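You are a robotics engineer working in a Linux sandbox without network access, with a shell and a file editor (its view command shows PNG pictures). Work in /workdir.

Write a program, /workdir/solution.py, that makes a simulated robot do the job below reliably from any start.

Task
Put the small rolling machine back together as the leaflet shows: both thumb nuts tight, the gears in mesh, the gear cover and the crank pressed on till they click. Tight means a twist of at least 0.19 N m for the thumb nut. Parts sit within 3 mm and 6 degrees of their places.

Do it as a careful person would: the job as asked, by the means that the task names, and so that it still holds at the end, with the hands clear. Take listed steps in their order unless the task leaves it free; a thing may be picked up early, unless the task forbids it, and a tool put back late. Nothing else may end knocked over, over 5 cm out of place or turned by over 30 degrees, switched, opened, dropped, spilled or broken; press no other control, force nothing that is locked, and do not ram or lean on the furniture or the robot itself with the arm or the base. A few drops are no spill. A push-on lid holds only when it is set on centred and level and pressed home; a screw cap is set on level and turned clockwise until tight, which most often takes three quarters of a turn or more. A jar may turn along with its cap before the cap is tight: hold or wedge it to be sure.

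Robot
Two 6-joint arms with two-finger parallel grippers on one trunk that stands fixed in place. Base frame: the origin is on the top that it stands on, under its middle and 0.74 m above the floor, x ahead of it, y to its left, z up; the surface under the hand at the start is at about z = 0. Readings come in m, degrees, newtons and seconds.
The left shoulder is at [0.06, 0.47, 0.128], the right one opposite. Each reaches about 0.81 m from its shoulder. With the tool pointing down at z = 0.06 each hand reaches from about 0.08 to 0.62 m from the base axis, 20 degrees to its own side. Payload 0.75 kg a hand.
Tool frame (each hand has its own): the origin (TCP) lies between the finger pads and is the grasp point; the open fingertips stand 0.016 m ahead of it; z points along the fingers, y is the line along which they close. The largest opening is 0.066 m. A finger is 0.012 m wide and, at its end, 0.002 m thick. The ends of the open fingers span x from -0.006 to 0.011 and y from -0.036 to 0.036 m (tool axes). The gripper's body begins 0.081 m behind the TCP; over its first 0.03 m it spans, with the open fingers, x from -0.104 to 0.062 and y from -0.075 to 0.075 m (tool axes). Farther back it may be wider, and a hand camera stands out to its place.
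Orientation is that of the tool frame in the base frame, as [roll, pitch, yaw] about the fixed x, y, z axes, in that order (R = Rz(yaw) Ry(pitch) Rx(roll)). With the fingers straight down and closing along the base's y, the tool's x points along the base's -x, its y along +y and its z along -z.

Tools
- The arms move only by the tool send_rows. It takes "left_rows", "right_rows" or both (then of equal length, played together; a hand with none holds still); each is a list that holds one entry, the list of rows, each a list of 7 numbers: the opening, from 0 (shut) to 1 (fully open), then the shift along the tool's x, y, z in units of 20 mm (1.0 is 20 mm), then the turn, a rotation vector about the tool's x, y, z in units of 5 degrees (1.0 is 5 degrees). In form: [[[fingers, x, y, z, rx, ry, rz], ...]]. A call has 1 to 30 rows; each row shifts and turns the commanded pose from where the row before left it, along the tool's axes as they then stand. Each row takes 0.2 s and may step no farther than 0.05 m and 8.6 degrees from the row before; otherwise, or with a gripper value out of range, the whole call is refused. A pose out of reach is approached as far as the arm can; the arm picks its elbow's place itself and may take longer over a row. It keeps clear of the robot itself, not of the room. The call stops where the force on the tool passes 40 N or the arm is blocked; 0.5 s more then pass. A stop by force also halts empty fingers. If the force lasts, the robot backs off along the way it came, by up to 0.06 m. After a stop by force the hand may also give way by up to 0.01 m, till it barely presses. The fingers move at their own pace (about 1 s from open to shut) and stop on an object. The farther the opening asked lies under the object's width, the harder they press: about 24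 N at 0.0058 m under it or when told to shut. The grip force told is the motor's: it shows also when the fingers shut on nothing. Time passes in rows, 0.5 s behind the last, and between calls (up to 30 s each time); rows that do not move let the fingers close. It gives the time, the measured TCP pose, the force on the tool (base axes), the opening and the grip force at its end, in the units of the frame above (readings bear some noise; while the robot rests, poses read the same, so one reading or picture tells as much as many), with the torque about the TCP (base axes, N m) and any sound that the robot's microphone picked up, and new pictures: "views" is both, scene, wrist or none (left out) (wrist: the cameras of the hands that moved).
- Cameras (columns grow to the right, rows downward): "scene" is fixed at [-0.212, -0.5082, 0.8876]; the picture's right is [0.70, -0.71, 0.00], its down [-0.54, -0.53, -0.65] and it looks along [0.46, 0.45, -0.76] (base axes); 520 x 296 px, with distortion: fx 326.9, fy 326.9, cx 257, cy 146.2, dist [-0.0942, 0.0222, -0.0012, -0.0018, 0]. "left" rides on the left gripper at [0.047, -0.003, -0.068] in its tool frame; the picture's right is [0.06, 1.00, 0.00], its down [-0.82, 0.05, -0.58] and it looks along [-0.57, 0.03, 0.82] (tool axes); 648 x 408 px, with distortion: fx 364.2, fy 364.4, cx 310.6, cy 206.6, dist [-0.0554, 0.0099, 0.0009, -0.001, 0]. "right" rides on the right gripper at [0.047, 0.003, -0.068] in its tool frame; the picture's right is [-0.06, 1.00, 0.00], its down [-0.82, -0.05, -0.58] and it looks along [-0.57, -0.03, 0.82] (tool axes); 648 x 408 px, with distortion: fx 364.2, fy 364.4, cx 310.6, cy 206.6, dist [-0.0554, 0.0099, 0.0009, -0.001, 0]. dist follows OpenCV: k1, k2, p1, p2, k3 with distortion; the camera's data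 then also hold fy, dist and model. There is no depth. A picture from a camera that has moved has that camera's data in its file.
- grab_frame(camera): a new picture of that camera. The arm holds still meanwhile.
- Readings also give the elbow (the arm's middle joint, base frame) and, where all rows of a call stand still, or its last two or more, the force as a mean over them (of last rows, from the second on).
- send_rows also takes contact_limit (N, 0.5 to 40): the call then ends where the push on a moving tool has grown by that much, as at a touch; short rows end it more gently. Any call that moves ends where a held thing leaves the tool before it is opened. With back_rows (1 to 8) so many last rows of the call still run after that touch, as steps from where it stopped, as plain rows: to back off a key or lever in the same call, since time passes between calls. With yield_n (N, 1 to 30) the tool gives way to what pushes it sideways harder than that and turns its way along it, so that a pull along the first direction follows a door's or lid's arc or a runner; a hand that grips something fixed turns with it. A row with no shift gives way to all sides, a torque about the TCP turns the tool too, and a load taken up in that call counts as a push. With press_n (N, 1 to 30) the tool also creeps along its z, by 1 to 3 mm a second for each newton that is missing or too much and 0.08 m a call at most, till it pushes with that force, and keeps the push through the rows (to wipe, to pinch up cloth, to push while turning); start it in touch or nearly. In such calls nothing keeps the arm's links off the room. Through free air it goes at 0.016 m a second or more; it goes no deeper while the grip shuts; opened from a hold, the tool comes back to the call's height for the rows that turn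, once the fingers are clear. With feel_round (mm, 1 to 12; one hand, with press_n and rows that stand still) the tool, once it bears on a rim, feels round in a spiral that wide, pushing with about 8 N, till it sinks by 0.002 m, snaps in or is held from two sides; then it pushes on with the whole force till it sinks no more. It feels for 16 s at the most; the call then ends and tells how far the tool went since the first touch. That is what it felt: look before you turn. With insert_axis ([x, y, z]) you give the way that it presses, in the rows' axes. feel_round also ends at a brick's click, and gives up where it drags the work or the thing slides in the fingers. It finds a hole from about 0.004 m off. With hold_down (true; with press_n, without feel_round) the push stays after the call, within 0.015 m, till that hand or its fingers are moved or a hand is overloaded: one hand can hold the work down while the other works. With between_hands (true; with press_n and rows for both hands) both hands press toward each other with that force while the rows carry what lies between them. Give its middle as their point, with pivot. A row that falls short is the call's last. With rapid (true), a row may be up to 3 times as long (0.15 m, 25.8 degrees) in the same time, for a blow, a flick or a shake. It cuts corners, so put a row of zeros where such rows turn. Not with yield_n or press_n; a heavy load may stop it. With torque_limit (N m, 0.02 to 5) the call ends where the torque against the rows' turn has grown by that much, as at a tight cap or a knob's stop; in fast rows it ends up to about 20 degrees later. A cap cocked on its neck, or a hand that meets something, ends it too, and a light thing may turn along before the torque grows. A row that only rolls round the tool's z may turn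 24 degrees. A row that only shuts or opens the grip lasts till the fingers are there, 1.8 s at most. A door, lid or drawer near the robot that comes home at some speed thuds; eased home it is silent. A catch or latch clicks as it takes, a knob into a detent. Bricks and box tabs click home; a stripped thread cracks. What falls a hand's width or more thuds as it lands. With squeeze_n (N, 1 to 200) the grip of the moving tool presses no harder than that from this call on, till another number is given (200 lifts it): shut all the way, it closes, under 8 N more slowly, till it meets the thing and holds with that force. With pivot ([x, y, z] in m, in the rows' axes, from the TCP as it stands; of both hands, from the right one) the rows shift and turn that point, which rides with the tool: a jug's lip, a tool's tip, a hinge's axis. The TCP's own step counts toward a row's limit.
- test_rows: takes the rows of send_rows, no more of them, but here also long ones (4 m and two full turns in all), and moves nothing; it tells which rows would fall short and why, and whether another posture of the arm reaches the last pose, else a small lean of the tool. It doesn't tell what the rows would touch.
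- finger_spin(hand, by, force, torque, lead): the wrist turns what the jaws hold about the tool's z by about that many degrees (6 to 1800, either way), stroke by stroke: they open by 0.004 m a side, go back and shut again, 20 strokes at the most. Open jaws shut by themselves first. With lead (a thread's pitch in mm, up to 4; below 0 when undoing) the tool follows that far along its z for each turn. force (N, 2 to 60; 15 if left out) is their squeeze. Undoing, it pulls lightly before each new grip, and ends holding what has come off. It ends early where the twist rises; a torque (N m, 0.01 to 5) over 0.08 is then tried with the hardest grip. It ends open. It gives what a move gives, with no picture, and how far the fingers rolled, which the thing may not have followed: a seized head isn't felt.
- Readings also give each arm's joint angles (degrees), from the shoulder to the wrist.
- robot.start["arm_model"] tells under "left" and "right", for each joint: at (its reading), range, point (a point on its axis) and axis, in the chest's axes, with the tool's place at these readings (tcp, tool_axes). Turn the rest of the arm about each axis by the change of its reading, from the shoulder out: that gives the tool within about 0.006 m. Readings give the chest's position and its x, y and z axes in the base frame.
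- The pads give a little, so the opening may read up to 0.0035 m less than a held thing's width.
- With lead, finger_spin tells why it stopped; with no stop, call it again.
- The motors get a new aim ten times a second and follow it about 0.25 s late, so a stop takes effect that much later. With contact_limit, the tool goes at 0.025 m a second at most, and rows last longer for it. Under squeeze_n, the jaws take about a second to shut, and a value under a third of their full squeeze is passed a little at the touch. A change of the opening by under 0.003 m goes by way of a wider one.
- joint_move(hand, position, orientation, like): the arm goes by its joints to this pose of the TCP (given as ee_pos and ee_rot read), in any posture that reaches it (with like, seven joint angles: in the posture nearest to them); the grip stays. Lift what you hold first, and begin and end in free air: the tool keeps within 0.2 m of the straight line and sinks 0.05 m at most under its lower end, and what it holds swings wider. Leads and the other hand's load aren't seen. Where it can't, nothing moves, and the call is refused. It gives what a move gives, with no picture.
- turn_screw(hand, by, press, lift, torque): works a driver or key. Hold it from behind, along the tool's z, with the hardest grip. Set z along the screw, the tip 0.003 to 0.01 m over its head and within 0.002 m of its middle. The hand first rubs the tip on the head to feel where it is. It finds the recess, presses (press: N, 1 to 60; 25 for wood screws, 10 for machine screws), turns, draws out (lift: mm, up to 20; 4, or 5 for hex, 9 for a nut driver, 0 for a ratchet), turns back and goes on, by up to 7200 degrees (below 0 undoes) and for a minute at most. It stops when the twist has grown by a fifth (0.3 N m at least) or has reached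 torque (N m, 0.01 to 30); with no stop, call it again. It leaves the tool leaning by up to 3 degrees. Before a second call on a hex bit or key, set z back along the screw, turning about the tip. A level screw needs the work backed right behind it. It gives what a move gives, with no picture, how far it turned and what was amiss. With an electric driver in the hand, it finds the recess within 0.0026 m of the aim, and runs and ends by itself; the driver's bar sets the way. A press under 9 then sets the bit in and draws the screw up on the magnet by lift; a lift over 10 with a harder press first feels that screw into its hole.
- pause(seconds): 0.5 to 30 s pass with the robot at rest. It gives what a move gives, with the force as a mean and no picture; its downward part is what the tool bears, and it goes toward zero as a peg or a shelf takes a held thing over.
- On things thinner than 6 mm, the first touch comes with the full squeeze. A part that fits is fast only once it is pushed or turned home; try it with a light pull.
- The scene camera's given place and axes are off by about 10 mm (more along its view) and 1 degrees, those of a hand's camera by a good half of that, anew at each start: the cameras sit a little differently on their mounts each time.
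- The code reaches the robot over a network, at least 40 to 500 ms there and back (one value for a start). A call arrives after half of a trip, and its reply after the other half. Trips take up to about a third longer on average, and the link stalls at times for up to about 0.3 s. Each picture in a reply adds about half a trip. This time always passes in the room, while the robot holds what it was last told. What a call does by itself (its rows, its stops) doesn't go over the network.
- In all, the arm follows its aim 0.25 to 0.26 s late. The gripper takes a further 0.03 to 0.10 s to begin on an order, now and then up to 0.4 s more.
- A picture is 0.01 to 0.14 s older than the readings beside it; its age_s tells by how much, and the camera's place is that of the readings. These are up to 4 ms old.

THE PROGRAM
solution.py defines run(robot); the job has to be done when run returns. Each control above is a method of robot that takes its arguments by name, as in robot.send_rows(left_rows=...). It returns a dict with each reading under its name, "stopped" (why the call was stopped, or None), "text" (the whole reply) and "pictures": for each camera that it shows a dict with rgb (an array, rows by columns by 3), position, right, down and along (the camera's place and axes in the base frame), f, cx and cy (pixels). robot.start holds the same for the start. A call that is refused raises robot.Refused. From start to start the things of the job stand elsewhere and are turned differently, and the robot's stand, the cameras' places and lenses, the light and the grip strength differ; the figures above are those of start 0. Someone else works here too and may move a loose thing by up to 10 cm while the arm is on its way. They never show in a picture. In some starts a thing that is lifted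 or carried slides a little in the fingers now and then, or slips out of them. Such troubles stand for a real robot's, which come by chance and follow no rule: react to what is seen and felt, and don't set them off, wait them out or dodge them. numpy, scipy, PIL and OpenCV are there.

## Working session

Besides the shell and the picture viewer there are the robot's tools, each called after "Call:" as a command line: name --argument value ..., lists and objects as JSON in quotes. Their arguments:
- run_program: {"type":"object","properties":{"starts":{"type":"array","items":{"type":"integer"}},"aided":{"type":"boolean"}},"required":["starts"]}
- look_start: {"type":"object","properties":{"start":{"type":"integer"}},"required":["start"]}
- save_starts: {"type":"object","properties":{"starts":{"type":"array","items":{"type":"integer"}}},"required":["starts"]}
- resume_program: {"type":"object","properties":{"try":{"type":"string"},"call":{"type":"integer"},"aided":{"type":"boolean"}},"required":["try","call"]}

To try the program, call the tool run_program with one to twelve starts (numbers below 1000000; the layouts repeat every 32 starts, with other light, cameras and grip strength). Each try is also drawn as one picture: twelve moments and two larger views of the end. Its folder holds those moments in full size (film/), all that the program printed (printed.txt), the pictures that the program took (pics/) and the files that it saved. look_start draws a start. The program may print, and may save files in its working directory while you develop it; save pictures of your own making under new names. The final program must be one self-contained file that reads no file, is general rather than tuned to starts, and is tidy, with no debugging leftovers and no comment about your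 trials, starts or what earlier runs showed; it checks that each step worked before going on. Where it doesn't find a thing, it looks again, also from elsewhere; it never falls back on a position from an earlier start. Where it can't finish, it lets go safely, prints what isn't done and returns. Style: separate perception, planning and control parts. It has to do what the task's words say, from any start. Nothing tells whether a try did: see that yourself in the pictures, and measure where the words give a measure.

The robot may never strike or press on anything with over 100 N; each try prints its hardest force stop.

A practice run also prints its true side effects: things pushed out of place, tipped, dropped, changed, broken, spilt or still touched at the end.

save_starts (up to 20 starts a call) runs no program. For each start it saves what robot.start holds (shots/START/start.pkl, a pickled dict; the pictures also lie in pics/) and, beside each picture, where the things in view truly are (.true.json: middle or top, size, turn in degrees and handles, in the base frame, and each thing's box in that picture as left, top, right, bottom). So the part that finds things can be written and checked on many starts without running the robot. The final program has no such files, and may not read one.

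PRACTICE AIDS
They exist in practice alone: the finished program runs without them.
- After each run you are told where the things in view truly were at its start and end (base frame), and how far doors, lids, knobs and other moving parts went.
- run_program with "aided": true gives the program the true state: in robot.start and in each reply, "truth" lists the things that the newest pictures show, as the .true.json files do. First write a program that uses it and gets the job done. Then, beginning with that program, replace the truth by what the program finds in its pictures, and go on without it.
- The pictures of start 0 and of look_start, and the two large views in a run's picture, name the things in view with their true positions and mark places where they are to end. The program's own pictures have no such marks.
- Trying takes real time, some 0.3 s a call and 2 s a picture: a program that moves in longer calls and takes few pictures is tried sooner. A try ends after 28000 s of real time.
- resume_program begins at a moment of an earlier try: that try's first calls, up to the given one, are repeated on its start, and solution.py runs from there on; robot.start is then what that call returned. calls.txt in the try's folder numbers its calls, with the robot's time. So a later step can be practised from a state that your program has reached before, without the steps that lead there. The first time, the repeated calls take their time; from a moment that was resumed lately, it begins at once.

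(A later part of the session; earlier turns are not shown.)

```bash
cd /workdir && cat src/d_vision.py src/e_scan.py
```

```text
# ---------------------------------------------------------------------------
# Perception: fitting a shape to a picture
# ---------------------------------------------------------------------------

LINEAR = ((np.arange(256) / 255) ** 2.2).astype(np.float32)


def sample(image, pixels):
    pixels = np.ascontiguousarray(pixels, np.float32)
    return cv2.remap(image, pixels, None, cv2.INTER_LINEAR, borderMode=cv2.BORDER_REPLICATE)


def edge_channels(gx, gy, weight):
    """Edge directions from colour gradients: two channels regardless of sign, two with it."""
    def total(image):
        return image[..., 0] + image[..., 1] + image[..., 2]
    xx, yy = total(gx * gx), total(gy * gy)
    plain, signed = weight / (xx + yy + 20.0 ** 2), weight / np.sqrt(3 * (xx + yy + 40.0 ** 2))
    return np.dstack([(xx - yy) * plain, 2 * total(gx * gy) * plain, total(gx) * signed, total(gy) * signed])


class Picture:
    """A picture in linear light with its lens, and where the camera stood."""

    def __init__(self, data):
        self.rgb = np.asarray(data["rgb"], np.uint8)
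        light = cv2.GaussianBlur(LINEAR[self.rgb], (0, 0), 0.6)
        self.light = light * np.float32(0.25 / max(np.percentile(light[::4, ::4, 1], 65), 0.01))
        self.size = np.array(self.rgb.shape[1::-1])
        self.focal = np.array([data["f"], data.get("fy", data["f"])])
        self.centre = np.array([data["cx"], data["cy"]])
        self.lens = np.array(data.get("dist", np.zeros(5)), float)
        u, _, v = np.linalg.svd(np.c_[data["right"], data["down"], data["along"]])
        self.pose = pose(u @ v, data["position"])
        self.free = np.zeros(self.rgb.shape[:2], np.float32)
        self.free[3:-3, 3:-3] = 1
        self.joints = None
        self._maps = {}

    def project(self, points):
        """Pixels of points in the camera's frame."""
        depth = np.maximum(points[..., 2], 0.004)
        x, y = points[..., 0] / depth, points[..., 1] / depth
        r = np.minimum(x * x + y * y, 2)
        k1, k2, p1, p2, k3 = self.lens
        bent = np.stack([x * k + 2 * p1 * x * y + p2 * (r + 2 * x * x),
                         y * k + 2 * p2 * x * y + p1 * (r + 2 * y * y)], -1)
        return bent * self.focal + self.centre

    def pixels(self, points):
        """Pixels of points in the base frame."""
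        return self.project(apply(inv(self.pose), points))

    def shows(self, points):
        local = apply(inv(self.pose), np.atleast_2d(points))
        return (sample(self.free, self.project(local)[None])[0] > 0.99) & (local[:, 2] > 0.5 * norm(local))

    def mask_fingers(self, mount, opening):
        outline = np.array([[30, 70, -36], [30, 14, -36], [15.9, 17.4, -20], [8.9, 2.1, 15.5], [8.7, 0, 16],
                            [-1.2, 0, 16], [-25.5, 6.7, -50.3]]) * MM + opening / 2 * Y
        covered = np.zeros(self.free.shape, np.uint8)
        for side in (1, -1):
            pixels = self.project(apply(inv(mount), outline * [1, side, 1]))
            border = self.centre[0] + side * 2000
            polygon = np.vstack([pixels, [[pixels[-1, 0], 900], [border, 900], [border, pixels[0, 1]]]])
            cv2.fillPoly(covered, [np.clip(polygon, -3000, 3000).astype(np.int32)], 1)
        self.free[cv2.dilate(covered, np.ones((7, 7), np.uint8)) > 0] = 0

    @cached_property
    def colours(self):
        """Where the picture shows bare wood, blue and black."""
        red, green, blue = cv2.split(cv2.GaussianBlur(self.light, (0, 0), 1.0) + 1e-3)
        red, blue = np.log(red / green), np.log(blue / green)
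        masks = {"wood": (blue > -1.7) & (blue < -0.4) & (red > -0.25) & (red < 0.5) & (green > 0.03),
                 "blue": (blue > 0.45) & (blue - red > 1.0), "black": (green < 0.07) & (blue > -0.7) & (blue < 0.45)}
        return {name: self.free * mask for name, mask in masks.items()}

    def colour_at(self, colour, points):
        """For a sheet of points: 1 where they look like this, and 1 where they are in view."""
        local = apply(inv(self.pose), points).astype(np.float32)
        pixels, ahead = self.project(local), local[..., 2] > 0.5 * norm(local)
        return sample(self.colours[colour], pixels) * ahead, sample(self.free, pixels) * ahead

    def edge_map(self, blur):
        if 0 not in self._maps:
            tone = np.sqrt(self.light) * 255
            self._maps[0] = edge_channels(cv2.Sobel(tone, -1, 1, 0) / 4, cv2.Sobel(tone, -1, 0, 1) / 4, self.free)
        if blur not in self._maps:
            self._maps[blur] = cv2.GaussianBlur(self._maps[0], (0, 0), blur) * np.float32(np.hypot(1, blur / 1.5))
        return self._maps[blur]

    def find_edges(self, pixels, normals, signs, reach):
        """How far along its normal each pixel is from the likeliest edge, and that edge's strength."""
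        half = np.ceil(reach.max()) + 2
        steps = np.arange(-half - 1, half + 1.1, 0.5)
        along = normals[:, ::-1] * [1, -1]
        line = pixels[:, None] + steps[None, :, None] * normals[:, None]
        light = sum(sample(self.light, line + k * along[:, None]) for k in (-1, 0, 1)) / 3
        tone = np.sqrt(light) * 255
        change, steps = tone[:, 4:] - tone[:, :-4], steps[2:-2]
        strength = norm(change) * (change.sum(2) * signs[:, None] >= 0)
        peaks = np.zeros_like(strength)
        peaks[:, 1:-1] = strength[:, 1:-1] * (strength[:, 1:-1] >= np.maximum(strength[:, :-2], strength[:, 2:]))
        liking = np.minimum(peaks, 50 + 0.1 * peaks) * np.exp(-(steps / reach[:, None]) ** 2)
        liking *= np.abs(steps) <= reach[:, None] + 0.25
        rows, best = np.arange(len(pixels)), liking.argmax(1)
        slope = norm(light[:, 4:] - light[:, :-4])
        near = np.clip(best[:, None] + np.arange(-2, 3), 1, len(steps) - 2)
        top = near[rows, slope[rows[:, None], near].argmax(1)]
        a, b, c = slope[rows, top - 1], slope[rows, top], slope[rows, top + 1]
        offset = steps[top] + 0.5 * np.clip(0.5 * (a - c) / np.minimum(a - 2 * b + c, -1e-9), -1, 1)
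        return offset, peaks[rows, best] * (liking[rows, best] > 0)


@dataclass
class Fit:
    pose: np.ndarray        # of the thing, in the base frame
    information: np.ndarray  # what the edges tell of a twist in the thing's frame
    spread: np.ndarray      # root of the twist's covariance afterwards
    support: float          # share of the edge points in view that lie on an edge
    count: int              # edge points in view


def spread_about(pivot, *values):
    """Root of a twist's covariance: so many mm along, and degrees about, axes through a pivot."""
    T = pivot if np.ndim(pivot) == 2 else pose(p=pivot)
    R, p = T[:3, :3], T[:3, 3]
    return np.block([[R, np.cross(p, R.T).T], [np.zeros((3, 3)), R]]) * sigmas(*values)


def visible_edges(picture, shape, T, others):
    eye = picture.pose[:3, 3]
    own_eye = apply(inv(T), eye)
    points, tangents, signs = shape.edges(own_eye)
    seen = ~shape.hides(points, own_eye, -0.35 * MM)
    for other in others:
        seen &= ~other.hides(apply(T, points), eye)
    return points[seen], tangents[seen], signs[seen]


def linearise(picture, T, points, tangents):
    """Pixels, edge normals, and how a twist of the thing moves each pixel along its normal."""
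    to_camera = inv(picture.pose) @ T
    pixels = picture.project(apply(to_camera, points))
    moves = np.stack([picture.project(apply(to_camera, points + 1e-5 * e)) - pixels for e in (X, Y, Z)], 1) / 1e-5
    along = unit(np.einsum("nk,nkc->nc", tangents, moves))
    normals = along[:, ::-1] * [-1, 1]
    slopes = np.einsum("nkc,nc->nk", moves, normals)
    return pixels, normals, np.hstack([slopes, np.cross(points, slopes)])


def search(picture, shape, T, spread, others):
    """The best pose within the spread, by annealing a cloud of poses on the edge map."""
    rng = np.random.default_rng(0)
    points, tangents, signs = visible_edges(picture, shape, T, others)
    near = norm((picture.pixels(apply(T, points)) - picture.centre) / picture.size) < 0.8
    chosen = rng.permutation(np.flatnonzero(near))[:220]
    if len(chosen) < 8:
        return np.zeros(spread.shape[1])
    points, tangents, signs = points[chosen], tangents[chosen], signs[chosen]
    _, normals, J = linearise(picture, T, points, tangents)
    J = J @ spread
    wobble = np.sqrt(np.mean((J * J).sum(1)))
    if wobble < 0.7:
        return np.zeros(spread.shape[1])
    nx, ny = normals.T
    plain = signs == 0
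    wanted = np.c_[(nx * nx - ny * ny) * plain, 2 * nx * ny * plain, nx * signs, ny * signs].astype(np.float32)
    to_camera = inv(picture.pose) @ T

    def scores(cloud, blur):
        twists = cloud @ spread.T
        R = (to_camera[:3, :3] @ Rotation.from_rotvec(twists[:, 3:]).as_matrix()).astype(np.float32)
        moved = points.astype(np.float32) @ R.transpose(0, 2, 1)
        moved += apply(to_camera, twists[:, :3])[:, None].astype(np.float32)
        found = np.einsum("snc,nc->sn", sample(picture.edge_map(blur), picture.project(moved)), wanted)
        return np.minimum(found, 0.9).mean(1) - 0.003 * (cloud * cloud).sum(1)

    blurs = [b for b in (8, 4, 2) if b < wobble / 2] + [1, 1]
    cloud = rng.normal(size=(3000 if wobble > 4 else 800, spread.shape[1])) * 1.2
    cloud[0] = 0
    for blur in blurs:
        root = np.linalg.cholesky(np.linalg.inv(np.eye(J.shape[1]) + J.T @ J / len(J) / (0.6 * blur) ** 2))
        for keep in (40, 15):
            elite = cloud[np.argsort(-scores(cloud, blur))[:keep]]
            cloud = np.vstack([elite, np.repeat(elite, 400 // keep, 0)])
            cloud[keep:] += rng.normal(size=cloud[keep:].shape) @ root.T * rng.uniform(0.2, 1, (len(cloud) - keep, 1))
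    return cloud[np.argmax(scores(cloud, 1))]


def locate(picture, shape, guess, spread, others=()):
    """Fit a shape to a picture, from a guess of its pose and the spread of that guess."""
    k = spread.shape[1]
    z = search(picture, shape, guess, spread, others)
    for reach in (3.0, 2.0, 1.5, 1.5):
        T = guess @ twist(spread @ z)
        points, tangents, signs = visible_edges(picture, shape, T, others)
        seen = picture.shows(apply(T, points)) if len(points) else np.zeros(0, bool)
        if seen.sum() < 8:
            return Fit(guess, np.zeros((6, 6)), spread, 0.0, int(seen.sum()))
        pixels, normals, J = linearise(picture, T, points[seen], tangents[seen])
        offset, strength = picture.find_edges(pixels, normals, signs[seen], np.full(len(pixels), reach))
        trust = strength ** 2 / (strength ** 2 + 14.0 ** 2) / 0.45 ** 2
        A, step = J @ spread, np.zeros(k)
        for _ in range(5):
            miss = offset - A @ step
            weight = trust / (1 + (miss / (0.35 * reach)) ** 2) ** 2
            H = A.T @ (A * weight[:, None]) + np.eye(k)
            step = np.linalg.solve(H, A.T @ (weight * offset) - z)
        z = z + step
    support = np.mean((np.abs(miss) < 0.9) * np.minimum(strength / 16, 1))
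    after = spread @ np.linalg.cholesky(np.linalg.inv(H))
    return Fit(guess @ twist(spread @ z), J.T @ (J * weight[:, None]), after, float(support), len(pixels))


# ---------------------------------------------------------------------------
# Perception: calibrating a hand's camera and its arm
# ---------------------------------------------------------------------------

def fit_mount(shots, mount):
    """How the camera sits on the hand, from (picture, opening) pairs that show the fingers."""
    tool = inv(mount)
    spread = spread_about(mount, 5, 5, 7, 0.5, 0.5, 0.5)
    support = []
    for picture, opening in shots:
        picture.pose = np.eye(4)
        fit = locate(picture, finger_shape(opening), tool, spread)
        support.append(fit.support)
        if fit.support > 0.7:
            tool, spread = fit.pose, fit.spread
    if max(support) <= 0.7:
        raise Trouble("the hand's camera does not show its fingers")
    return inv(tool)


class Calibration:
    """Joint offsets, sag and camera mount of an arm, from views of one thing on the table."""

    PRIOR = np.r_[np.array([1.5, 0.35, 0.35, 3, 3, 4, 0.2, 0.2, 0.3]) * DEG,
                  sigmas(0.5, 0.15, 0.4, 0.1, 0.3, 0.2), sigmas(30, 30, 0.3, 0.02, 0.02, 10)]
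    SCATTER = np.diag(sigmas(0.25, 0.25, 0.25, 0.06, 0.06, 0.06) ** 2)

    def __init__(self, chain, mount, landmark):
        self.chain, self.first_mount, self.first_landmark = chain, mount, landmark
        self.x = np.r_[chain.offsets, chain.sag, np.zeros(12)]
        self.root = np.diag(self.PRIOR)
        self.views = []

    def mount(self, x=None):
        return twist((self.x if x is None else x)[9:15]) @ self.first_mount

    def landmark(self, x=None):
        return self.first_landmark @ twist((self.x if x is None else x)[15:])

    def seen_from(self, q, x):
        return inv(self.chain.forward(q + self.chain.slack(q, x[:6], x[6:9])) @ self.mount(x)) @ self.landmark(x)

    def miss(self, q, seen, x):
        D = inv(seen) @ self.seen_from(q, x)
        return np.r_[D[:3, 3], rotvec(D[:3, :3])]

    def slopes(self, q, seen):
        here = self.miss(q, seen, self.x)
        return np.array([self.miss(q, seen, self.x + e) - here for e in 1e-6 * np.eye(len(self.x))]).T / 1e-6

    def spread(self, q):
        """How far off the landmark may appear from these joints."""
        A = self.slopes(q, self.seen_from(q, self.x)) @ self.root
        return np.linalg.cholesky(2 * A @ A.T + 9 * self.SCATTER)

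    def add(self, q, seen, information):
        covariance = np.linalg.inv(information + np.eye(6)) + self.SCATTER
        self.views.append((q, seen, np.linalg.inv(np.linalg.cholesky(covariance))))
        for _ in range(4):
            H, b = np.diag(self.PRIOR ** -2), self.x / self.PRIOR ** 2
            for joints, found, whiten in self.views:
                r, A = whiten @ self.miss(joints, found, self.x), whiten @ self.slopes(joints, found)
                weight = 1 / (1 + r @ r / 30) if len(self.views) > 3 else 1
                H, b = H + weight * A.T @ A, b + weight * A.T @ r
            self.x = self.x - np.linalg.solve(H, b)
        self.root = np.linalg.cholesky(np.linalg.inv(H))
        self.chain.offsets, self.chain.sag = self.x[:6], self.x[6:9]


# ---------------------------------------------------------------------------
# Perception: finding things anywhere on the table
# ---------------------------------------------------------------------------

def sheet_of(xs, ys):
    """A grid of points on the table."""
    return np.stack(np.meshgrid(xs, ys, [0.0], indexing="ij"), -1)[:, :, 0]


class Overhead:
    """A picture's edges as they would lie on level planes, to slide outlines over."""

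    CELL, LAYER, HALF, MARGIN = 1.5 * MM, 4 * MM, 190, 80

    def __init__(self, picture):
        self.picture = picture
        eye, along = picture.pose[:3, 3], picture.pose[:3, 2]
        self.grid = sheet_of(*(eye + 0.8 * eye[2] * along)[:2, None] + np.arange(-self.HALF, self.HALF) * self.CELL)
        wood, seen = (cv2.blur(image, (61, 61)) for image in picture.colour_at("wood", self.grid))
        self.on_table = wood > 0.2 * seen + 0.02
        self.tone = cv2.GaussianBlur(np.sqrt(picture.light) * 255, (0, 0), 0.5)
        self._layers, self._answers = {}, {}

    def layer(self, level):
        if level not in self._layers:
            points = apply(inv(self.picture.pose), self.grid + level * self.LAYER * Z).astype(np.float32)
            pixels = self.picture.project(points)
            free = cv2.erode(sample(self.picture.free, pixels), np.ones((3, 3))) > 0.99
            tone = sample(self.tone, pixels)
            gy, gx = cv2.Sobel(tone, -1, 1, 0) / 4, cv2.Sobel(tone, -1, 0, 1) / 4
            self._layers[level] = edge_channels(gx, gy, 1.0), free
        return self._layers[level]

    def answer(self, level, sector, signed):
        """How well each cell fits an edge whose normal lies in a sector of 15 degrees, in hundredths."""
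        if (level, sector, signed) not in self._answers:
            channels, free = self.layer(level)
            angle, first = (sector * 15 * DEG, 2) if signed else (sector * 30 * DEG, 0)
            fit = np.float32(np.cos(angle)) * channels[..., first] + np.float32(np.sin(angle)) * channels[..., first + 1]
            fit = cv2.blur(cv2.dilate(100 * fit * np.abs(fit), np.ones((3, 3))), (2, 2), anchor=(0, 0))
            self._answers[level, sector, signed] = np.pad(np.where(free, fit, 25).astype(np.int16), self.MARGIN)
        return self._answers[level, sector, signed]

    def candidates(self, shape, rest, most):
        """(score, pose) where the outline of a thing that rests like this fits best."""
        points, normals, signs = outline(shape, rest)
        middle = (points.min(0) + points.max(0)) / 2 * [1, 1, 0]
        period = shape.period if lean_of(rest) < DEG else 2 * np.pi
        n = int(period * norm((points - middle)[:, :2]).max() / (4 * MM)) + 1
        size = 2 * self.HALF
        best, turns = np.full((size, size), -9999, np.int16), np.zeros((size, size))
        for yaw in np.arange(n) * period / n:
            cells = np.rint((points - middle) @ rot(-yaw * Z) / [self.CELL, self.CELL, self.LAYER]).astype(int)
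            sectors = np.rint((normals + yaw) / (15 * DEG)).astype(int) % np.where(signs, 24, 12)
            total = np.zeros((size, size), np.int16)
            for (i, j, level), sector, sign in zip(cells + [self.MARGIN, self.MARGIN, 0], sectors, signs):
                total += self.answer(level, sector, sign != 0)[i:i + size, j:j + size]
            turns[total > best] = yaw
            best = np.maximum(best, total)
        best, found = best * self.on_table, []
        for _ in range(most):
            i, j = np.unravel_index(best.argmax(), best.shape)
            found.append((best[i, j] / len(points) / 100, upright(self.grid[i, j], turns[i, j]) @ pose(p=-middle) @ rest))
            best[max(i - 10, 0):i + 11, max(j - 10, 0):j + 11] = 0
        return found


def outline(shape, rest, most=64):
    """Points, directions of the normals and signs of the level edges that a resting thing shows from above."""
    points, tangents, signs = shape.edges(apply(inv(rest), 5 * Z))
    hidden = sum(shape.hides(points, apply(inv(rest), [np.cos(a), np.sin(a), 2]), -0.35 * MM) for a in range(6))
    hidden[len(shape.points):] = 0
    keep = np.flatnonzero((np.abs(tangents @ rest[2, :3]) < 0.3) & (hidden < 2))
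    keep = keep[np.unique(np.linspace(0, len(keep) - 1, most).astype(int))]
    tangents = tangents[keep] @ rest[:3, :3].T
    return apply(rest, points[keep]), np.arctan2(-tangents[:, 0], tangents[:, 1]), signs[keep]


def stands_free(picture, thing):
    """Whether a thing is mostly in view, with bare wood round it."""
    if picture.shows(apply(thing.pose, thing.shape.points)).mean() < 0.6:
        return False
    outside = np.ones(picture.free.shape, np.uint8)
    for solid in thing.shape.solid_corners:
        pixels = np.rint(picture.pixels(apply(thing.pose, solid))).astype(np.int32)
        cv2.fillConvexPoly(outside, cv2.convexHull(pixels), 0)
    gap = cv2.distanceTransform(outside, cv2.DIST_L2, 3) * norm(thing.middle - picture.pose[:3, 3]) / picture.focal[0]
    band = (gap > 4 * MM) & (gap < 12 * MM)
    return picture.colours["wood"][band].sum() > 0.35 * picture.free[band].sum()


def rest_spread(shape, T, across, up=1.5, lean=0.4):
    """The spread of a resting thing whose place is known to so many mm."""
    turn = 0 if shape.period == 0 and lean_of(T) < DEG else 8 if shape is GEAR else 3
    return spread_about(inv(T) @ pose(p=T[:3, 3]), across, across, up, lean, lean, turn)


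def sightings(overhead, shape, rest, known=(), rough=False):
    """Fits of the things of one shape that a picture seems to show, apart from known things."""
    picture, fits = overhead.picture, []
    for score, T in overhead.candidates(shape, rest, 2 if shape.corners.max() > 0.03 else 5):
        thing = Thing(shape, T)
        if score < 0.33 or any(other.distance(thing.middle) < 5 * MM for other in known) \
                or not stands_free(picture, thing):
            continue
        spread = rest_spread(shape, T, 3, 8, 2) if rough else rest_spread(shape, T, 2.5)
        guesses = [T, T @ upright((0, 0, 0), np.pi)] if len(shape.flanks) > 1 and shape is not CRANK else [T]
        fits.append(max((locate(picture, shape, guess, spread, known) for guess in guesses), key=lambda f: f.support))
    return [fit for fit in fits if fit.support > 0.62]


class Search:
    """Gathers the sightings of wanted things from many pictures and weighs them."""

    SURE, LIKELY = 0.55, 0.12

    def __init__(self, wanted, rests, known=()):
        self.wanted, self.rests, self.known = wanted, rests, list(known)
        self.hunches = []

    def add(self, picture):
        overhead, sure = Overhead(picture), self.found(self.SURE)
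        for shape in self.missing(self.SURE):
            for rest in self.rests(shape):
                for fit in sightings(overhead, shape, rest, self.known + sure):
                    thing, merit = Thing(shape, fit.pose), fit.support - 0.6
                    quality = merit / norm(thing.middle - picture.pose[:3, 3]) ** 2
                    self.hunches.append((thing, merit, quality))

    def found(self, least=LIKELY):
        """The things that were seen well enough, no two in one place and no more than are wanted."""
        def total(thing):
            return sum(merit for other, merit, _ in self.hunches
                       if other.shape is thing.shape and norm(other.middle - thing.middle) < 15 * MM)

        chosen = []
        for thing, _, quality in sorted(self.hunches, key=lambda hunch: (-round(total(hunch[0]), 6), -hunch[2])):
            room = sum(other.shape is thing.shape for other in chosen) < self.wanted[thing.shape]
            if room and total(thing) >= least and all(other.distance(thing.middle) > 5 * MM for other in chosen):
                chosen.append(thing)
        return chosen

    def missing(self, least=LIKELY):
        shapes = [thing.shape for thing in self.found(least)]
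        return [shape for shape, count in self.wanted.items() if shapes.count(shape) < count]


def rack_guesses(pictures, racked):
    """Likely poses of the rack, from where blue wipers and black tubes stand."""
    cell, margin = 3 * MM, 30
    grid = sheet_of(np.arange(-0.1, 0.65, cell), np.arange(-0.3, 0.7, cell))
    columns = {}
    for shape, colour in ((WIPER, "blue"), (TUBE, "black")):
        hits, seen = np.sum([picture.colour_at(colour, grid + z * Z)
                             for picture in pictures for z in (0.035, 0.065, 0.095, 0.12)], 0)
        columns[shape] = np.pad(cv2.dilate(hits / (seen + 3), np.ones((3, 3))), margin)
    guesses = []
    for yaw in np.arange(0, 360, 2) * DEG:
        total = 0
        for shape, place in racked:
            if shape in columns:
                i, j = np.rint(rot(yaw * Z) @ place * MM / cell).astype(int)[:2] + margin
                total = total + columns[shape][i:i + grid.shape[0], j:j + grid.shape[1]] * (1 + (shape is WIPER))
        guesses.append((np.max(total), upright(grid.reshape(-1, 3)[np.argmax(total)], yaw)))
    chosen = []
    for _, T in sorted(guesses, key=lambda guess: -guess[0]):
        if all(abs(wrap(yaw_of(T) - yaw_of(other))) > 20 * DEG for other in chosen):
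            chosen.append(T)
    return chosen[:3]


class TableMap:
    """Where the pictures have shown bare table, and what follows for wall, leaflets and clutter."""

    CELL = 4 * MM
    XS, YS = np.arange(-0.2, 0.8, CELL), np.arange(-0.8, 0.8, CELL)
    NEAREST_LEAFLET, NEAREST_WALL = 0.41, 0.57

    def __init__(self):
        self.grid = sheet_of(self.XS, self.YS)
        self.wood, self.seen = np.zeros((2,) + self.grid.shape[:2])

    def add(self, picture, things):
        wood, seen = picture.colour_at("wood", self.grid)
        eye = picture.pose[:3, 3]
        seen *= norm(self.grid - eye) < 0.52
        cells = seen > 0
        for thing in things:
            seen[cells] *= ~thing.hides(self.grid[cells], eye)
        self.wood += wood * seen
        self.seen += seen

    def covered(self, things, margin):
        """The cells under things or within a margin of them."""
        image = np.zeros(self.wood.shape, np.uint8)
        for thing in things:
            cells = (apply(thing.pose, thing.shape.corners)[:, 1::-1] - [self.YS[0], self.XS[0]]) / self.CELL
            cv2.fillConvexPoly(image, cv2.convexHull(np.rint(cells).astype(np.int32)), 1)
        return cv2.distanceTransform(1 - image, cv2.DIST_L2, 3) * self.CELL <= margin

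    def clear(self, things):
        """Count the places of these things as table: they are allowed for as things."""
        cells = self.covered(things, 16 * MM)
        self.wood[cells] = self.seen[cells] = 1

    @property
    def bare(self):
        return self.wood > 0.4 * self.seen + 0.3

    def wall(self):
        """How far to the left the table is known to reach."""
        bare = cv2.morphologyEx(self.bare.astype(np.uint8), cv2.MORPH_OPEN, np.ones((5, 5)))
        rows = bare[(self.XS > 0.15) & (self.XS < 0.6)].sum(0) >= 15
        return max(self.NEAREST_WALL, self.YS[rows].max(initial=0))

    def leaflet_front(self):
        """For each y, the x at which a leaflet may begin."""
        bare = cv2.morphologyEx(self.bare.astype(np.uint8), cv2.MORPH_OPEN, np.ones((5, 5)))
        bare[self.XS < self.NEAREST_LEAFLET] = 1
        blocked = cv2.dilate(bare, np.ones((12, 1)), anchor=(0, 0)) == 0
        blocked[-1] = True
        return self.XS[blocked.argmax(0)]

    def obstacles(self):
        """Points on the leaning leaflets, and over whatever else is not bare table."""
        front = self.leaflet_front()
        foot = np.c_[cv2.erode(front[None], np.ones((1, 3)))[0], self.YS, 0 * front][::3]
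        leaflets = [foot + z * np.array([LEAFLET_LEAN, 0, 1]) for z in np.linspace(0, LEAFLET_HEIGHT, 15)]
        strange = cv2.erode(((self.seen > 0.5) & ~self.bare).astype(np.uint8), np.ones((2, 2))) > 0
        strange &= (self.XS[:, None] < front - 0.01) & (self.XS[:, None] > 0.0) & (self.YS < -0.25)
        low = self.grid[::2, ::2][strange[::2, ::2]]
        far = sheet_of(np.arange(0.17, 0.45, 0.025), np.arange(-0.8, -0.42, 0.025)).reshape(-1, 3)
        return np.vstack(leaflets + [low + z * Z for z in (0.015, 0.04)] + [far + z * Z for z in (0.07, 0.115)])
```

```bash
cd /workdir && cat src/f_bench.py src/g_plan.py src/h_grasp.py src/i_arm.py
```

```text
class Bench:
    """What is known of the table and the things on it."""

    FOG = 0.185

    def __init__(self, shoulders):
        self.fixtures = [Thing(MAST, np.eye(4))] + [Thing(FOOT, shift(x, y)) for x, y, _ in shoulders]
        self.parts, self.machine, self.rack = [], None, None
        self.table = TableMap()
        self.floor = self.FOG
        self.read_map()

    def read_map(self):
        self.table.clear(self.things())
        self.wall, self.clutter = self.table.wall(), self.table.obstacles()

    def things(self, *skip):
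        return [thing for thing in self.fixtures + self.parts + [self.machine, self.rack] if thing and thing not in skip]

    def near(self, thing):
        """The things that may hide this one."""
        return [other for other in self.things(thing) if other.distance(thing.middle) < 0.15]

    def points(self, *skip):
        return np.vstack([self.clutter] + [thing.skin for thing in self.things(*skip)])


# ---------------------------------------------------------------------------
# Planning: free room, routes and views
# ---------------------------------------------------------------------------

DOWN = np.diag([-1.0, 1.0, -1.0])


def tool_frame(p, yaw, tilt=0.0):
    """A tool with level closing line; a tilt above 0 swings its camera up and its tips away from it."""
    return pose(rot(yaw * Z) @ DOWN @ rot(-tilt * Y), p)


class Space:
    """The room that is free for an arm with a given opening and load."""

    FAR = 0.025

    def __init__(self, chain, points, wall, floor, opening, load=None):
        self.chain, self.hand, self.load = chain, hand_shape(round(opening / MM)), load
        self.points, self.wall, self.floor = points, wall, floor
        self.tree = cKDTree(points)

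    def hand_gap(self, T):
        """The least distance of the hand and its load from the things."""
        gap = self.FAR
        for shape, place in [(self.hand, T)] + ([(self.load.shape, T @ self.load.pose)] if self.load else []):
            low, high = shape.bounds + [[-self.FAR], [self.FAR]]
            offsets = self.points - apply(place, (low + high) / 2)
            local = offsets[np.einsum("nk,nk->n", offsets, offsets) < norm(high - low) ** 2 / 4] @ place[:3, :3]
            local = local[np.all(np.abs(local) < (high - low) / 2, 1)] + (low + high) / 2
            if len(local):
                gap = min(gap, shape.distance(local).min())
        return gap

    def line_gap(self, a, b):
        """The least distance of a line from the things."""
        return self.tree.query(np.linspace(a, b, int(norm(b - a) / 0.015) + 2), distance_upper_bound=0.08)[0].min()

    def gap(self, q, table=True):
        """The least distance of arm, hand and load from things, wall and table."""
        T, axes, joints = self.chain.links(q + self.chain.slack(q))
        corners = apply(T, self.hand.corners)
        body = corners[self.hand.corners[:, 2] < -0.015]
        if self.load:
            corners = np.vstack([corners, apply(T @ self.load.pose, self.load.shape.corners)])
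        shoulder, _, elbow, wrist = joints[:4]
        crook = shoulder + rot(-0.195 * axes[1]) @ (elbow - shoulder)
        gaps = [self.hand_gap(T), (corners if table else body)[:, 2].min() - self.floor,
                self.wall - corners[:, 1].max(), self.wall - 0.02 - max(crook[1], wrist[1])]
        for a, b, radius in ((shoulder, crook, 0.035), (elbow, wrist, 0.035), (wrist, T[:3, 3] - 0.15 * T[:3, 2], 0.04)):
            gaps.append(self.line_gap(a, b) - radius)
        return min(gaps)

    def sweep_is_free(self, a, b, margin, ends):
        """Whether a move by the joints keeps the margin; near the route's ends less will do."""
        n = int(travel(a, b) / 0.02) + 2
        for i in np.argsort(np.arange(1, n + 1) * 0.618 % 1):
            q = a + (b - a) * (i + 1) / n
            wanted = min([margin] + [gap - MM + 0.08 * travel(q, end) for end, gap in ends])
            if self.gap(q) < wanted:
                return False
        return True

    def ways_out(self, q):
        """(cost, waypoints) of moves that lift the hand out from among the things."""
        T = self.chain.true_pose(q)
        inward = unit((self.chain.shoulder - T[:3, 3]) * [1, 1, 0])
        first = self.chain.joints_for(shift(z=0.03) @ T)
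        ways = [(0.0, [q])]
        for rise, back in itertools.product((0.03, 0.08, 0.14, 0.22), (0.0, 0.06, -0.06)):
            top = self.chain.joints_for(pose(p=rise * Z + back * inward) @ T)
            if top is not None and np.abs(top - q).max() < 80 * DEG:
                ways.append((rise + abs(back), [q, top] if first is None or rise < 0.05 else [q, first, top]))
        return ways

    def route(self, start, goal, margin=0.014):
        """Joint waypoints from start to goal: straight if that is free, else over or round the things."""
        ends = [(start, self.gap(start)), (goal, self.gap(goal))]
        known = {}

        def free(*path):
            for a, b in zip(path, path[1:]):
                key = (a.tobytes(), b.tobytes())
                if key not in known:
                    known[key] = self.sweep_is_free(a, b, margin, ends)
                if not known[key]:
                    return False
            return True

        outs, homes = self.ways_out(start), self.ways_out(goal)
        for (_, out), (_, home) in sorted(itertools.product(outs, homes), key=lambda p: p[0][0] + p[1][0])[:60]:
            if free(*out) and free(*home) and free(out[-1], home[-1]):
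                return (out + home[::-1])[1:]
        trees = [[way for _, way in ways if free(*way)] for ways in (outs, homes)]
        rng = np.random.default_rng(0)
        for n in range(900):
            grown, other = trees[n % 2], trees[1 - n % 2]
            q = grown[rng.integers(len(grown))][-1] + rng.normal(size=6) * rng.choice([3, 8, 20]) * DEG
            q = np.clip(q + rng.uniform(0, 0.4) * (other[0][0] - q), Chain.LOW, Chain.HIGH)
            way, back = (min(tree, key=lambda way: travel(way[-1], q)) for tree in (grown, other))
            if free(way[-1], q):
                grown.append(way + [q])
                if free(q, back[-1]):
                    path = (way + [q] + back[::-1])[::-1 if n % 2 else 1]
                    for i in range(len(path) - 2, 0, -1):
                        if free(path[i - 1], path[i + 1]):
                            del path[i]
                    return path[1:]
        return None


def travel(a, b):
    """About how far the hand's outermost points go between two sets of joints."""
    return np.abs(b - a) @ [0.45, 0.45, 0.4, 0.22, 0.22, 0.12]


def arm_points(chain, q):
    """An arm that stands still, as an obstacle for the other one."""
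    T, _, (shoulder, _, elbow, wrist, *_) = chain.links(q + chain.slack(q))
    things = [Thing(ARM_HAND, T)]
    for a, b in ((shoulder, elbow), (elbow, wrist)):
        along = unit(b - a)
        across = unit(np.cross(along, [0.1, 0.2, 1.3]))
        things.append(Thing(ARM_LINK, pose(np.c_[across, np.cross(along, across), along], a)))
    return np.vstack([thing.skin for thing in things])


def strain(q):
    """A cost that grows as joints near their limits and the wrist twists."""
    room = np.minimum(q - Chain.LOW, Chain.HIGH - q)
    return np.sum(np.maximum(0, 1 - room / (12 * DEG)) ** 2) + 0.15 * q[3] ** 2 + 0.05 * q[5] ** 2


def view_joints(chain, mount, target, distance, bearing, slant, roll):
    """Joints that show a target a little above the picture's middle, clear of the fingers.

    The camera stands at a slant off the vertical, on a bearing counted from that of the shoulder.
    """
    bearing += yaw_to(chain.shoulder - target)
    towards = -np.array([np.sin(slant) * np.cos(bearing), np.sin(slant) * np.sin(bearing), np.cos(slant)])
    eye = target - distance * towards
    right = unit(np.cross(rot((yaw_to(eye - chain.shoulder) + roll) * Z)[:, 0], towards))
    R = np.c_[right, np.cross(towards, right), towards] @ rot(-14 * DEG * X)
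    return chain.joints_for(pose(R, eye) @ inv(mount))


def plan_view(space, screens, mount, target, distance, bearing, slant):
    """Joints for a view of a target past the screens, as near to the wished one as may be; None if there are none."""
    changes = itertools.product((0, 0.03, 0.06, 0.1, 0.16), (0, 0.4, -0.4, 1.2, -1.2, np.pi), (0, -0.25, 0.25, 0.5),
                                (0, 0.6, -0.6, 1.2, -1.2, 2, -2, 3))
    best, least = None, np.inf
    for cost, (farther, aside, lower, roll) in sorted((np.abs(c) @ [8, 0.7, 2, 0.2], c) for c in changes):
        if cost > least:
            break
        q = view_joints(space.chain, mount, target, distance + farther, bearing + aside, slant + lower, roll)
        if q is None or cost + strain(q) > least or space.gap(q) < 18 * MM:
            continue
        eye = (space.chain.true_pose(q) @ mount)[:3, 3]
        if not any(thing.hides(target + 0.01 * np.array([X, Y, -X, -Y]), eye).any() for thing in screens):
            best, least = q, cost + strain(q)
    return best


class Coverage:
    """Chooses views that show what has not been looked at, the likeliest places first."""

    def __init__(self, cells, weights, arms):
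        self.cells, self.weights = cells, weights / weights.sum()
        self.views = []
        targets = sheet_of(np.arange(-0.04, 0.62, 0.11), np.arange(-0.44, 0.6, 0.11)).reshape(-1, 3)
        angles = (0, 0, 0), (0, 0.55, 0), (np.pi, 0.4, 0), (1.6, 0.45, 0), (-1.6, 0.45, 0), (0, 0.1, 1.5), (0, 0.1, -1.5)
        for arm, target, view in itertools.product(arms, targets, angles):
            q = view_joints(arm.chain, arm.mount, target, 0.35 + 0.06 * view[1], *view)
            if q is not None and strain(q) < 1:
                self.views.append((arm, q, self.shown(arm.preview(q))))

    def shown(self, picture):
        return picture.shows(self.cells) & (norm(self.cells - picture.pose[:3, 3]) < 0.45)

    def add(self, picture, things):
        shown = self.shown(picture)
        for thing in things:
            shown[shown] &= ~thing.hides(self.cells[shown], picture.pose[:3, 3])
        self.weights[shown] *= 0.2

    def next_view(self, active):
        """(gain, arm, joints) of the best view that is left, which is then spent."""
        gains = [self.weights[shown].sum() * (1 if arm is active else 0.5) / (1 + travel(arm.q, q))
                 for arm, q, shown in self.views]
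        arm, q, shown = self.views.pop(np.argmax(gains))
        return self.weights[shown].sum(), arm, q


# ---------------------------------------------------------------------------
# Planning: grips that suit both where a part waits and where it goes
# ---------------------------------------------------------------------------

PAD = np.array([1.0, 0.0, 9.0]) * MM
TIP_ENDS = np.array([[-5, 0, 16], [9.5, 0, 16]]) * MM
TILTS = np.array([0, 12, -12, 24, -24, 36, -36, 48]) * DEG
SPARE = 12 * MM


def grip_on(shape, turn, tilt):
    """The tool's pose in a part's frame."""
    T = tool_frame((0, 0, 0), turn, tilt) @ pose(p=-PAD)
    return shift(z=HANDLING[shape].tips * MM - apply(T, TIP_ENDS)[:, 2].min()) @ T


def column_cost(space, T, heights, wanted):
    """The cost of moving the tool straight up and down through these heights over a pose."""
    joints = [space.chain.joints_for(shift(z=h) @ T) for h in heights]
    if any(q is None for q in joints) or np.abs(joints[0] - joints[-1]).max() > 70 * DEG:
        return np.inf
    least = np.inf
    for q in joints:
        least = min(least, space.gap(q, table=False))
        if least < 0.5 * MM:
            return np.inf
    return max(map(strain, joints)) + 3 * max(0, 1 - least / wanted) ** 2


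def pick_heights(shape):
    handling = HANDLING[shape]
    clear = shape.corners[:, 2].max() - handling.tips * MM + 14 * MM
    return 0, 0.5 * clear, max(clear, handling.lift * MM)


def pick_options(space, part, tilt):
    """(cost, turn) of the ways to take a part with the tool so tilted, the best first."""
    turns = HANDLING[part.shape].turns or np.arange(24) * np.pi / 12
    costs = [column_cost(space, part.pose @ grip_on(part.shape, turn, tilt), pick_heights(part.shape), 10 * MM)
             for turn in turns]
    return sorted((cost, turn) for cost, turn in zip(costs, turns) if cost < np.inf)


def place_options(space, place, shape, grip, rise):
    """(cost, pose) of the part in its place, in all its like-looking turns, the best first."""
    period = HANDLING[shape].period or np.pi / 12
    poses = [place @ upright((0, 0, 0), k * period) for k in range(round(2 * np.pi / period))]
    costs = [column_cost(space, T @ grip, (0, 0.5 * rise, rise), 6 * MM) for T in poses]
    return sorted(((cost, T) for cost, T in zip(costs, poses) if cost < np.inf), key=lambda option: option[0])


def plan_grip(space, part, place, rise, tilts=TILTS):
    """(cost, grip) of the best grip for carrying a part to a place; None if there is none."""
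    best = None
    for tilt in tilts:
        if best and best[0] < 2 * abs(tilt):
            break
        options = pick_options(space, part, tilt)
        for cost, turn in options[:2 if HANDLING[part.shape].period > TOOTH else 1]:
            grip = grip_on(part.shape, turn, tilt)
            places = place_options(space, place, part.shape, grip, rise)
            if places and (not best or cost + places[0][0] + 2 * abs(tilt) < best[0]):
                best = cost + places[0][0] + 2 * abs(tilt), grip
    return best


# ---------------------------------------------------------------------------
# Control: one arm
# ---------------------------------------------------------------------------

FULL_OPENING = 0.066


class Arm:
    """Moves an arm by its joints, allowing for their friction, and takes its pictures."""

    PLAY = np.array([0.35, 0.48, 0.41, 0.16, 0.12, 0.33]) * DEG
    STILL = np.array([0.1, 0.1, 0.13, 0.1, 0.1, 0.15]) * DEG

    def __init__(self, robot, side):
        self.robot, self.side = robot, side
        shoulder = np.add(robot.start["chest position"], robot.start["arm_model"][side]["point"][1])
        self.chain = Chain(side, shoulder)
        self.read(robot.start)
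        self.mount = inv(self.chain.forward(self.q)) @ Picture(robot.start["pictures"][side]).pose
        self.aim, self.drift, self.grip = self.q, np.zeros(6), 1.0
        self.load, self.last_picture = None, None

    def read(self, reply):
        self.reply = reply
        R = Rotation.from_euler("xyz", reply[self.side + "_ee_rot"], degrees=True).as_matrix()
        rough = np.delete(reply[self.side + "_joint angles"], 2) * DEG
        q = self.chain.inverse(pose(R, reply[self.side + "_ee_pos"]))
        self.q = q if q is not None and np.abs(q - rough).max() < DEG else rough
        self.opening = reply[self.side + "_opening"]
        self.force = np.array(reply[self.side + "_contact_force"])

    @property
    def tool(self):
        return self.chain.true_pose(self.q)

    def bias(self, q):
        """How far a joint's aim must lie from it to bear the arm's weight."""
        upper, _, hand = self.chain.levers(q)
        prior = [0, -0.68 - 0.5 * upper - 0.4 * hand, -0.47 - 0.7 * upper + 0.6 * hand, 0, 0.2 * upper - hand, 0]
        return np.array(prior) * DEG + self.drift

    def take_aim(self):
        """Give the arm an aim outright, a little up and drawn in, so that the rows start from a known one."""
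        here = self.chain.forward(self.q)
        for back in (0.0, 0.03, 0.06, 0.09, 0.12):
            T = pose(p=0.025 * Z + back * unit((self.chain.shoulder - here[:3, 3]) * [1, 1, 0])) @ here
            aim = self.chain.inverse(T)
            if aim is not None and aim[2] > 45 * DEG:
                angles = Rotation.from_matrix(T[:3, :3]).as_euler("xyz", degrees=True)
                self.read(self.robot.joint_move(hand=self.side, position=T[:3, 3].tolist(), orientation=angles.tolist(),
                                                like=list(self.reply[self.side + "_joint angles"])))
                self.aim = aim
                return

    def rows_along(self, aims, pace):
        rows, last = [], self.aim
        for q in aims:
            n = 1
            while True:
                poses = [self.chain.forward(last + (q - last) * i / n) for i in range(n + 1)]
                steps = np.array([untwist(inv(A) @ B) for A, B in zip(poses, poses[1:])])
                excess = max(norm(steps[:, :3]).max() / pace, norm(steps[:, 3:]).max() / (8.3 * DEG))
                if excess <= 1:
                    break
                n = max(n + 1, int(n * excess))
            for i, step in enumerate(steps):
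                row = np.r_[self.grip, step[:3] / 0.02, step[3:] / (5 * DEG)]
                rows.append((row.tolist(), last + (q - last) * (i + 1) / n))
            last = q
        return rows

    def send(self, aims, pace=0.04, **options):
        """Send the joints through these aims; tells why the arm stopped, if it did."""
        rows = self.rows_along(aims, pace)
        for first in range(0, len(rows), 30):
            batch = rows[first:first + 30]
            self.read(self.robot.send_rows(**{self.side + "_rows": [[row for row, _ in batch]]}, **options))
            self.aim = batch[-1][1]
            if self.reply["stopped"] or "out of reach" in self.reply["text"]:
                self.aim = self.q
                return self.reply["stopped"] or "out of reach"
        return None

    def follow(self, path, free=True, **options):
        """Go through joint readings, with the aim ahead of each joint by its friction."""
        aims, last, sense = [], self.q, np.zeros(6)
        for q in path:
            moves = np.abs(q - last) > self.STILL
            sense = np.where(moves, np.sign(q - last), sense)
            aims.append(q + self.bias(q) + sense * self.PLAY)
            last = np.where(moves, q, last)
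        stopped = self.send(aims + aims[-1:], **options)
        if free and not stopped:
            lead = self.aim - self.q - self.bias(self.q)
            expected = np.where(sense != 0, sense * self.PLAY, np.clip(lead, -self.PLAY, self.PLAY))
            self.drift = np.clip(self.drift + 0.55 * (lead - expected), -2.5 * DEG, 2.5 * DEG)
        return stopped

    def joints_for(self, T):
        q = self.chain.joints_for(T)
        if q is None:
            raise Trouble("a pose is out of reach")
        return q

    def move(self, T, pace=0.012, **options):
        """Move the tool straight to a pose."""
        A = self.tool
        n = int(max(norm(T[:3, 3] - A[:3, 3]) / (0.8 * pace), norm(untwist(inv(A) @ T)[3:]) / (6 * DEG))) + 1
        return self.follow([self.joints_for(blend(A, T, (i + 1) / n)) for i in range(n)], **options)

    def settle(self, T, across=0.9 * MM, up=1.0 * MM, turn=0.6 * DEG, point=(0, 0, 0), tries=6):
        """Repeat a move until a point of the tool is near enough; the demand eases with each try."""
        for n in range(tries):
            miss, ease = apply(T, point) - apply(self.tool, point), 1 + 0.12 * n
            if norm(miss[:2]) < across * ease and abs(miss[2]) < up * ease \
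                    and norm(untwist(inv(T) @ self.tool)[3:]) < turn * ease:
                break
            self.follow([self.joints_for(T)])

    def set_fingers(self, opening, **options):
        self.grip = float(np.clip(opening / FULL_OPENING, 0, 1))
        self.send([self.aim] * 2, **options)

    def picture(self):
        self.send([self.aim], views="wrist")
        picture = self.last_picture = Picture(self.reply["pictures"][self.side])
        picture.pose, picture.joints = self.tool @ self.mount, self.q
        picture.mask_fingers(self.mount, self.opening)
        return picture

    def preview(self, q):
        """The last picture's frame, moved to where the camera stands at these joints."""
        picture = copy.copy(self.last_picture)
        picture.pose = self.chain.true_pose(q) @ self.mount
        return picture
```

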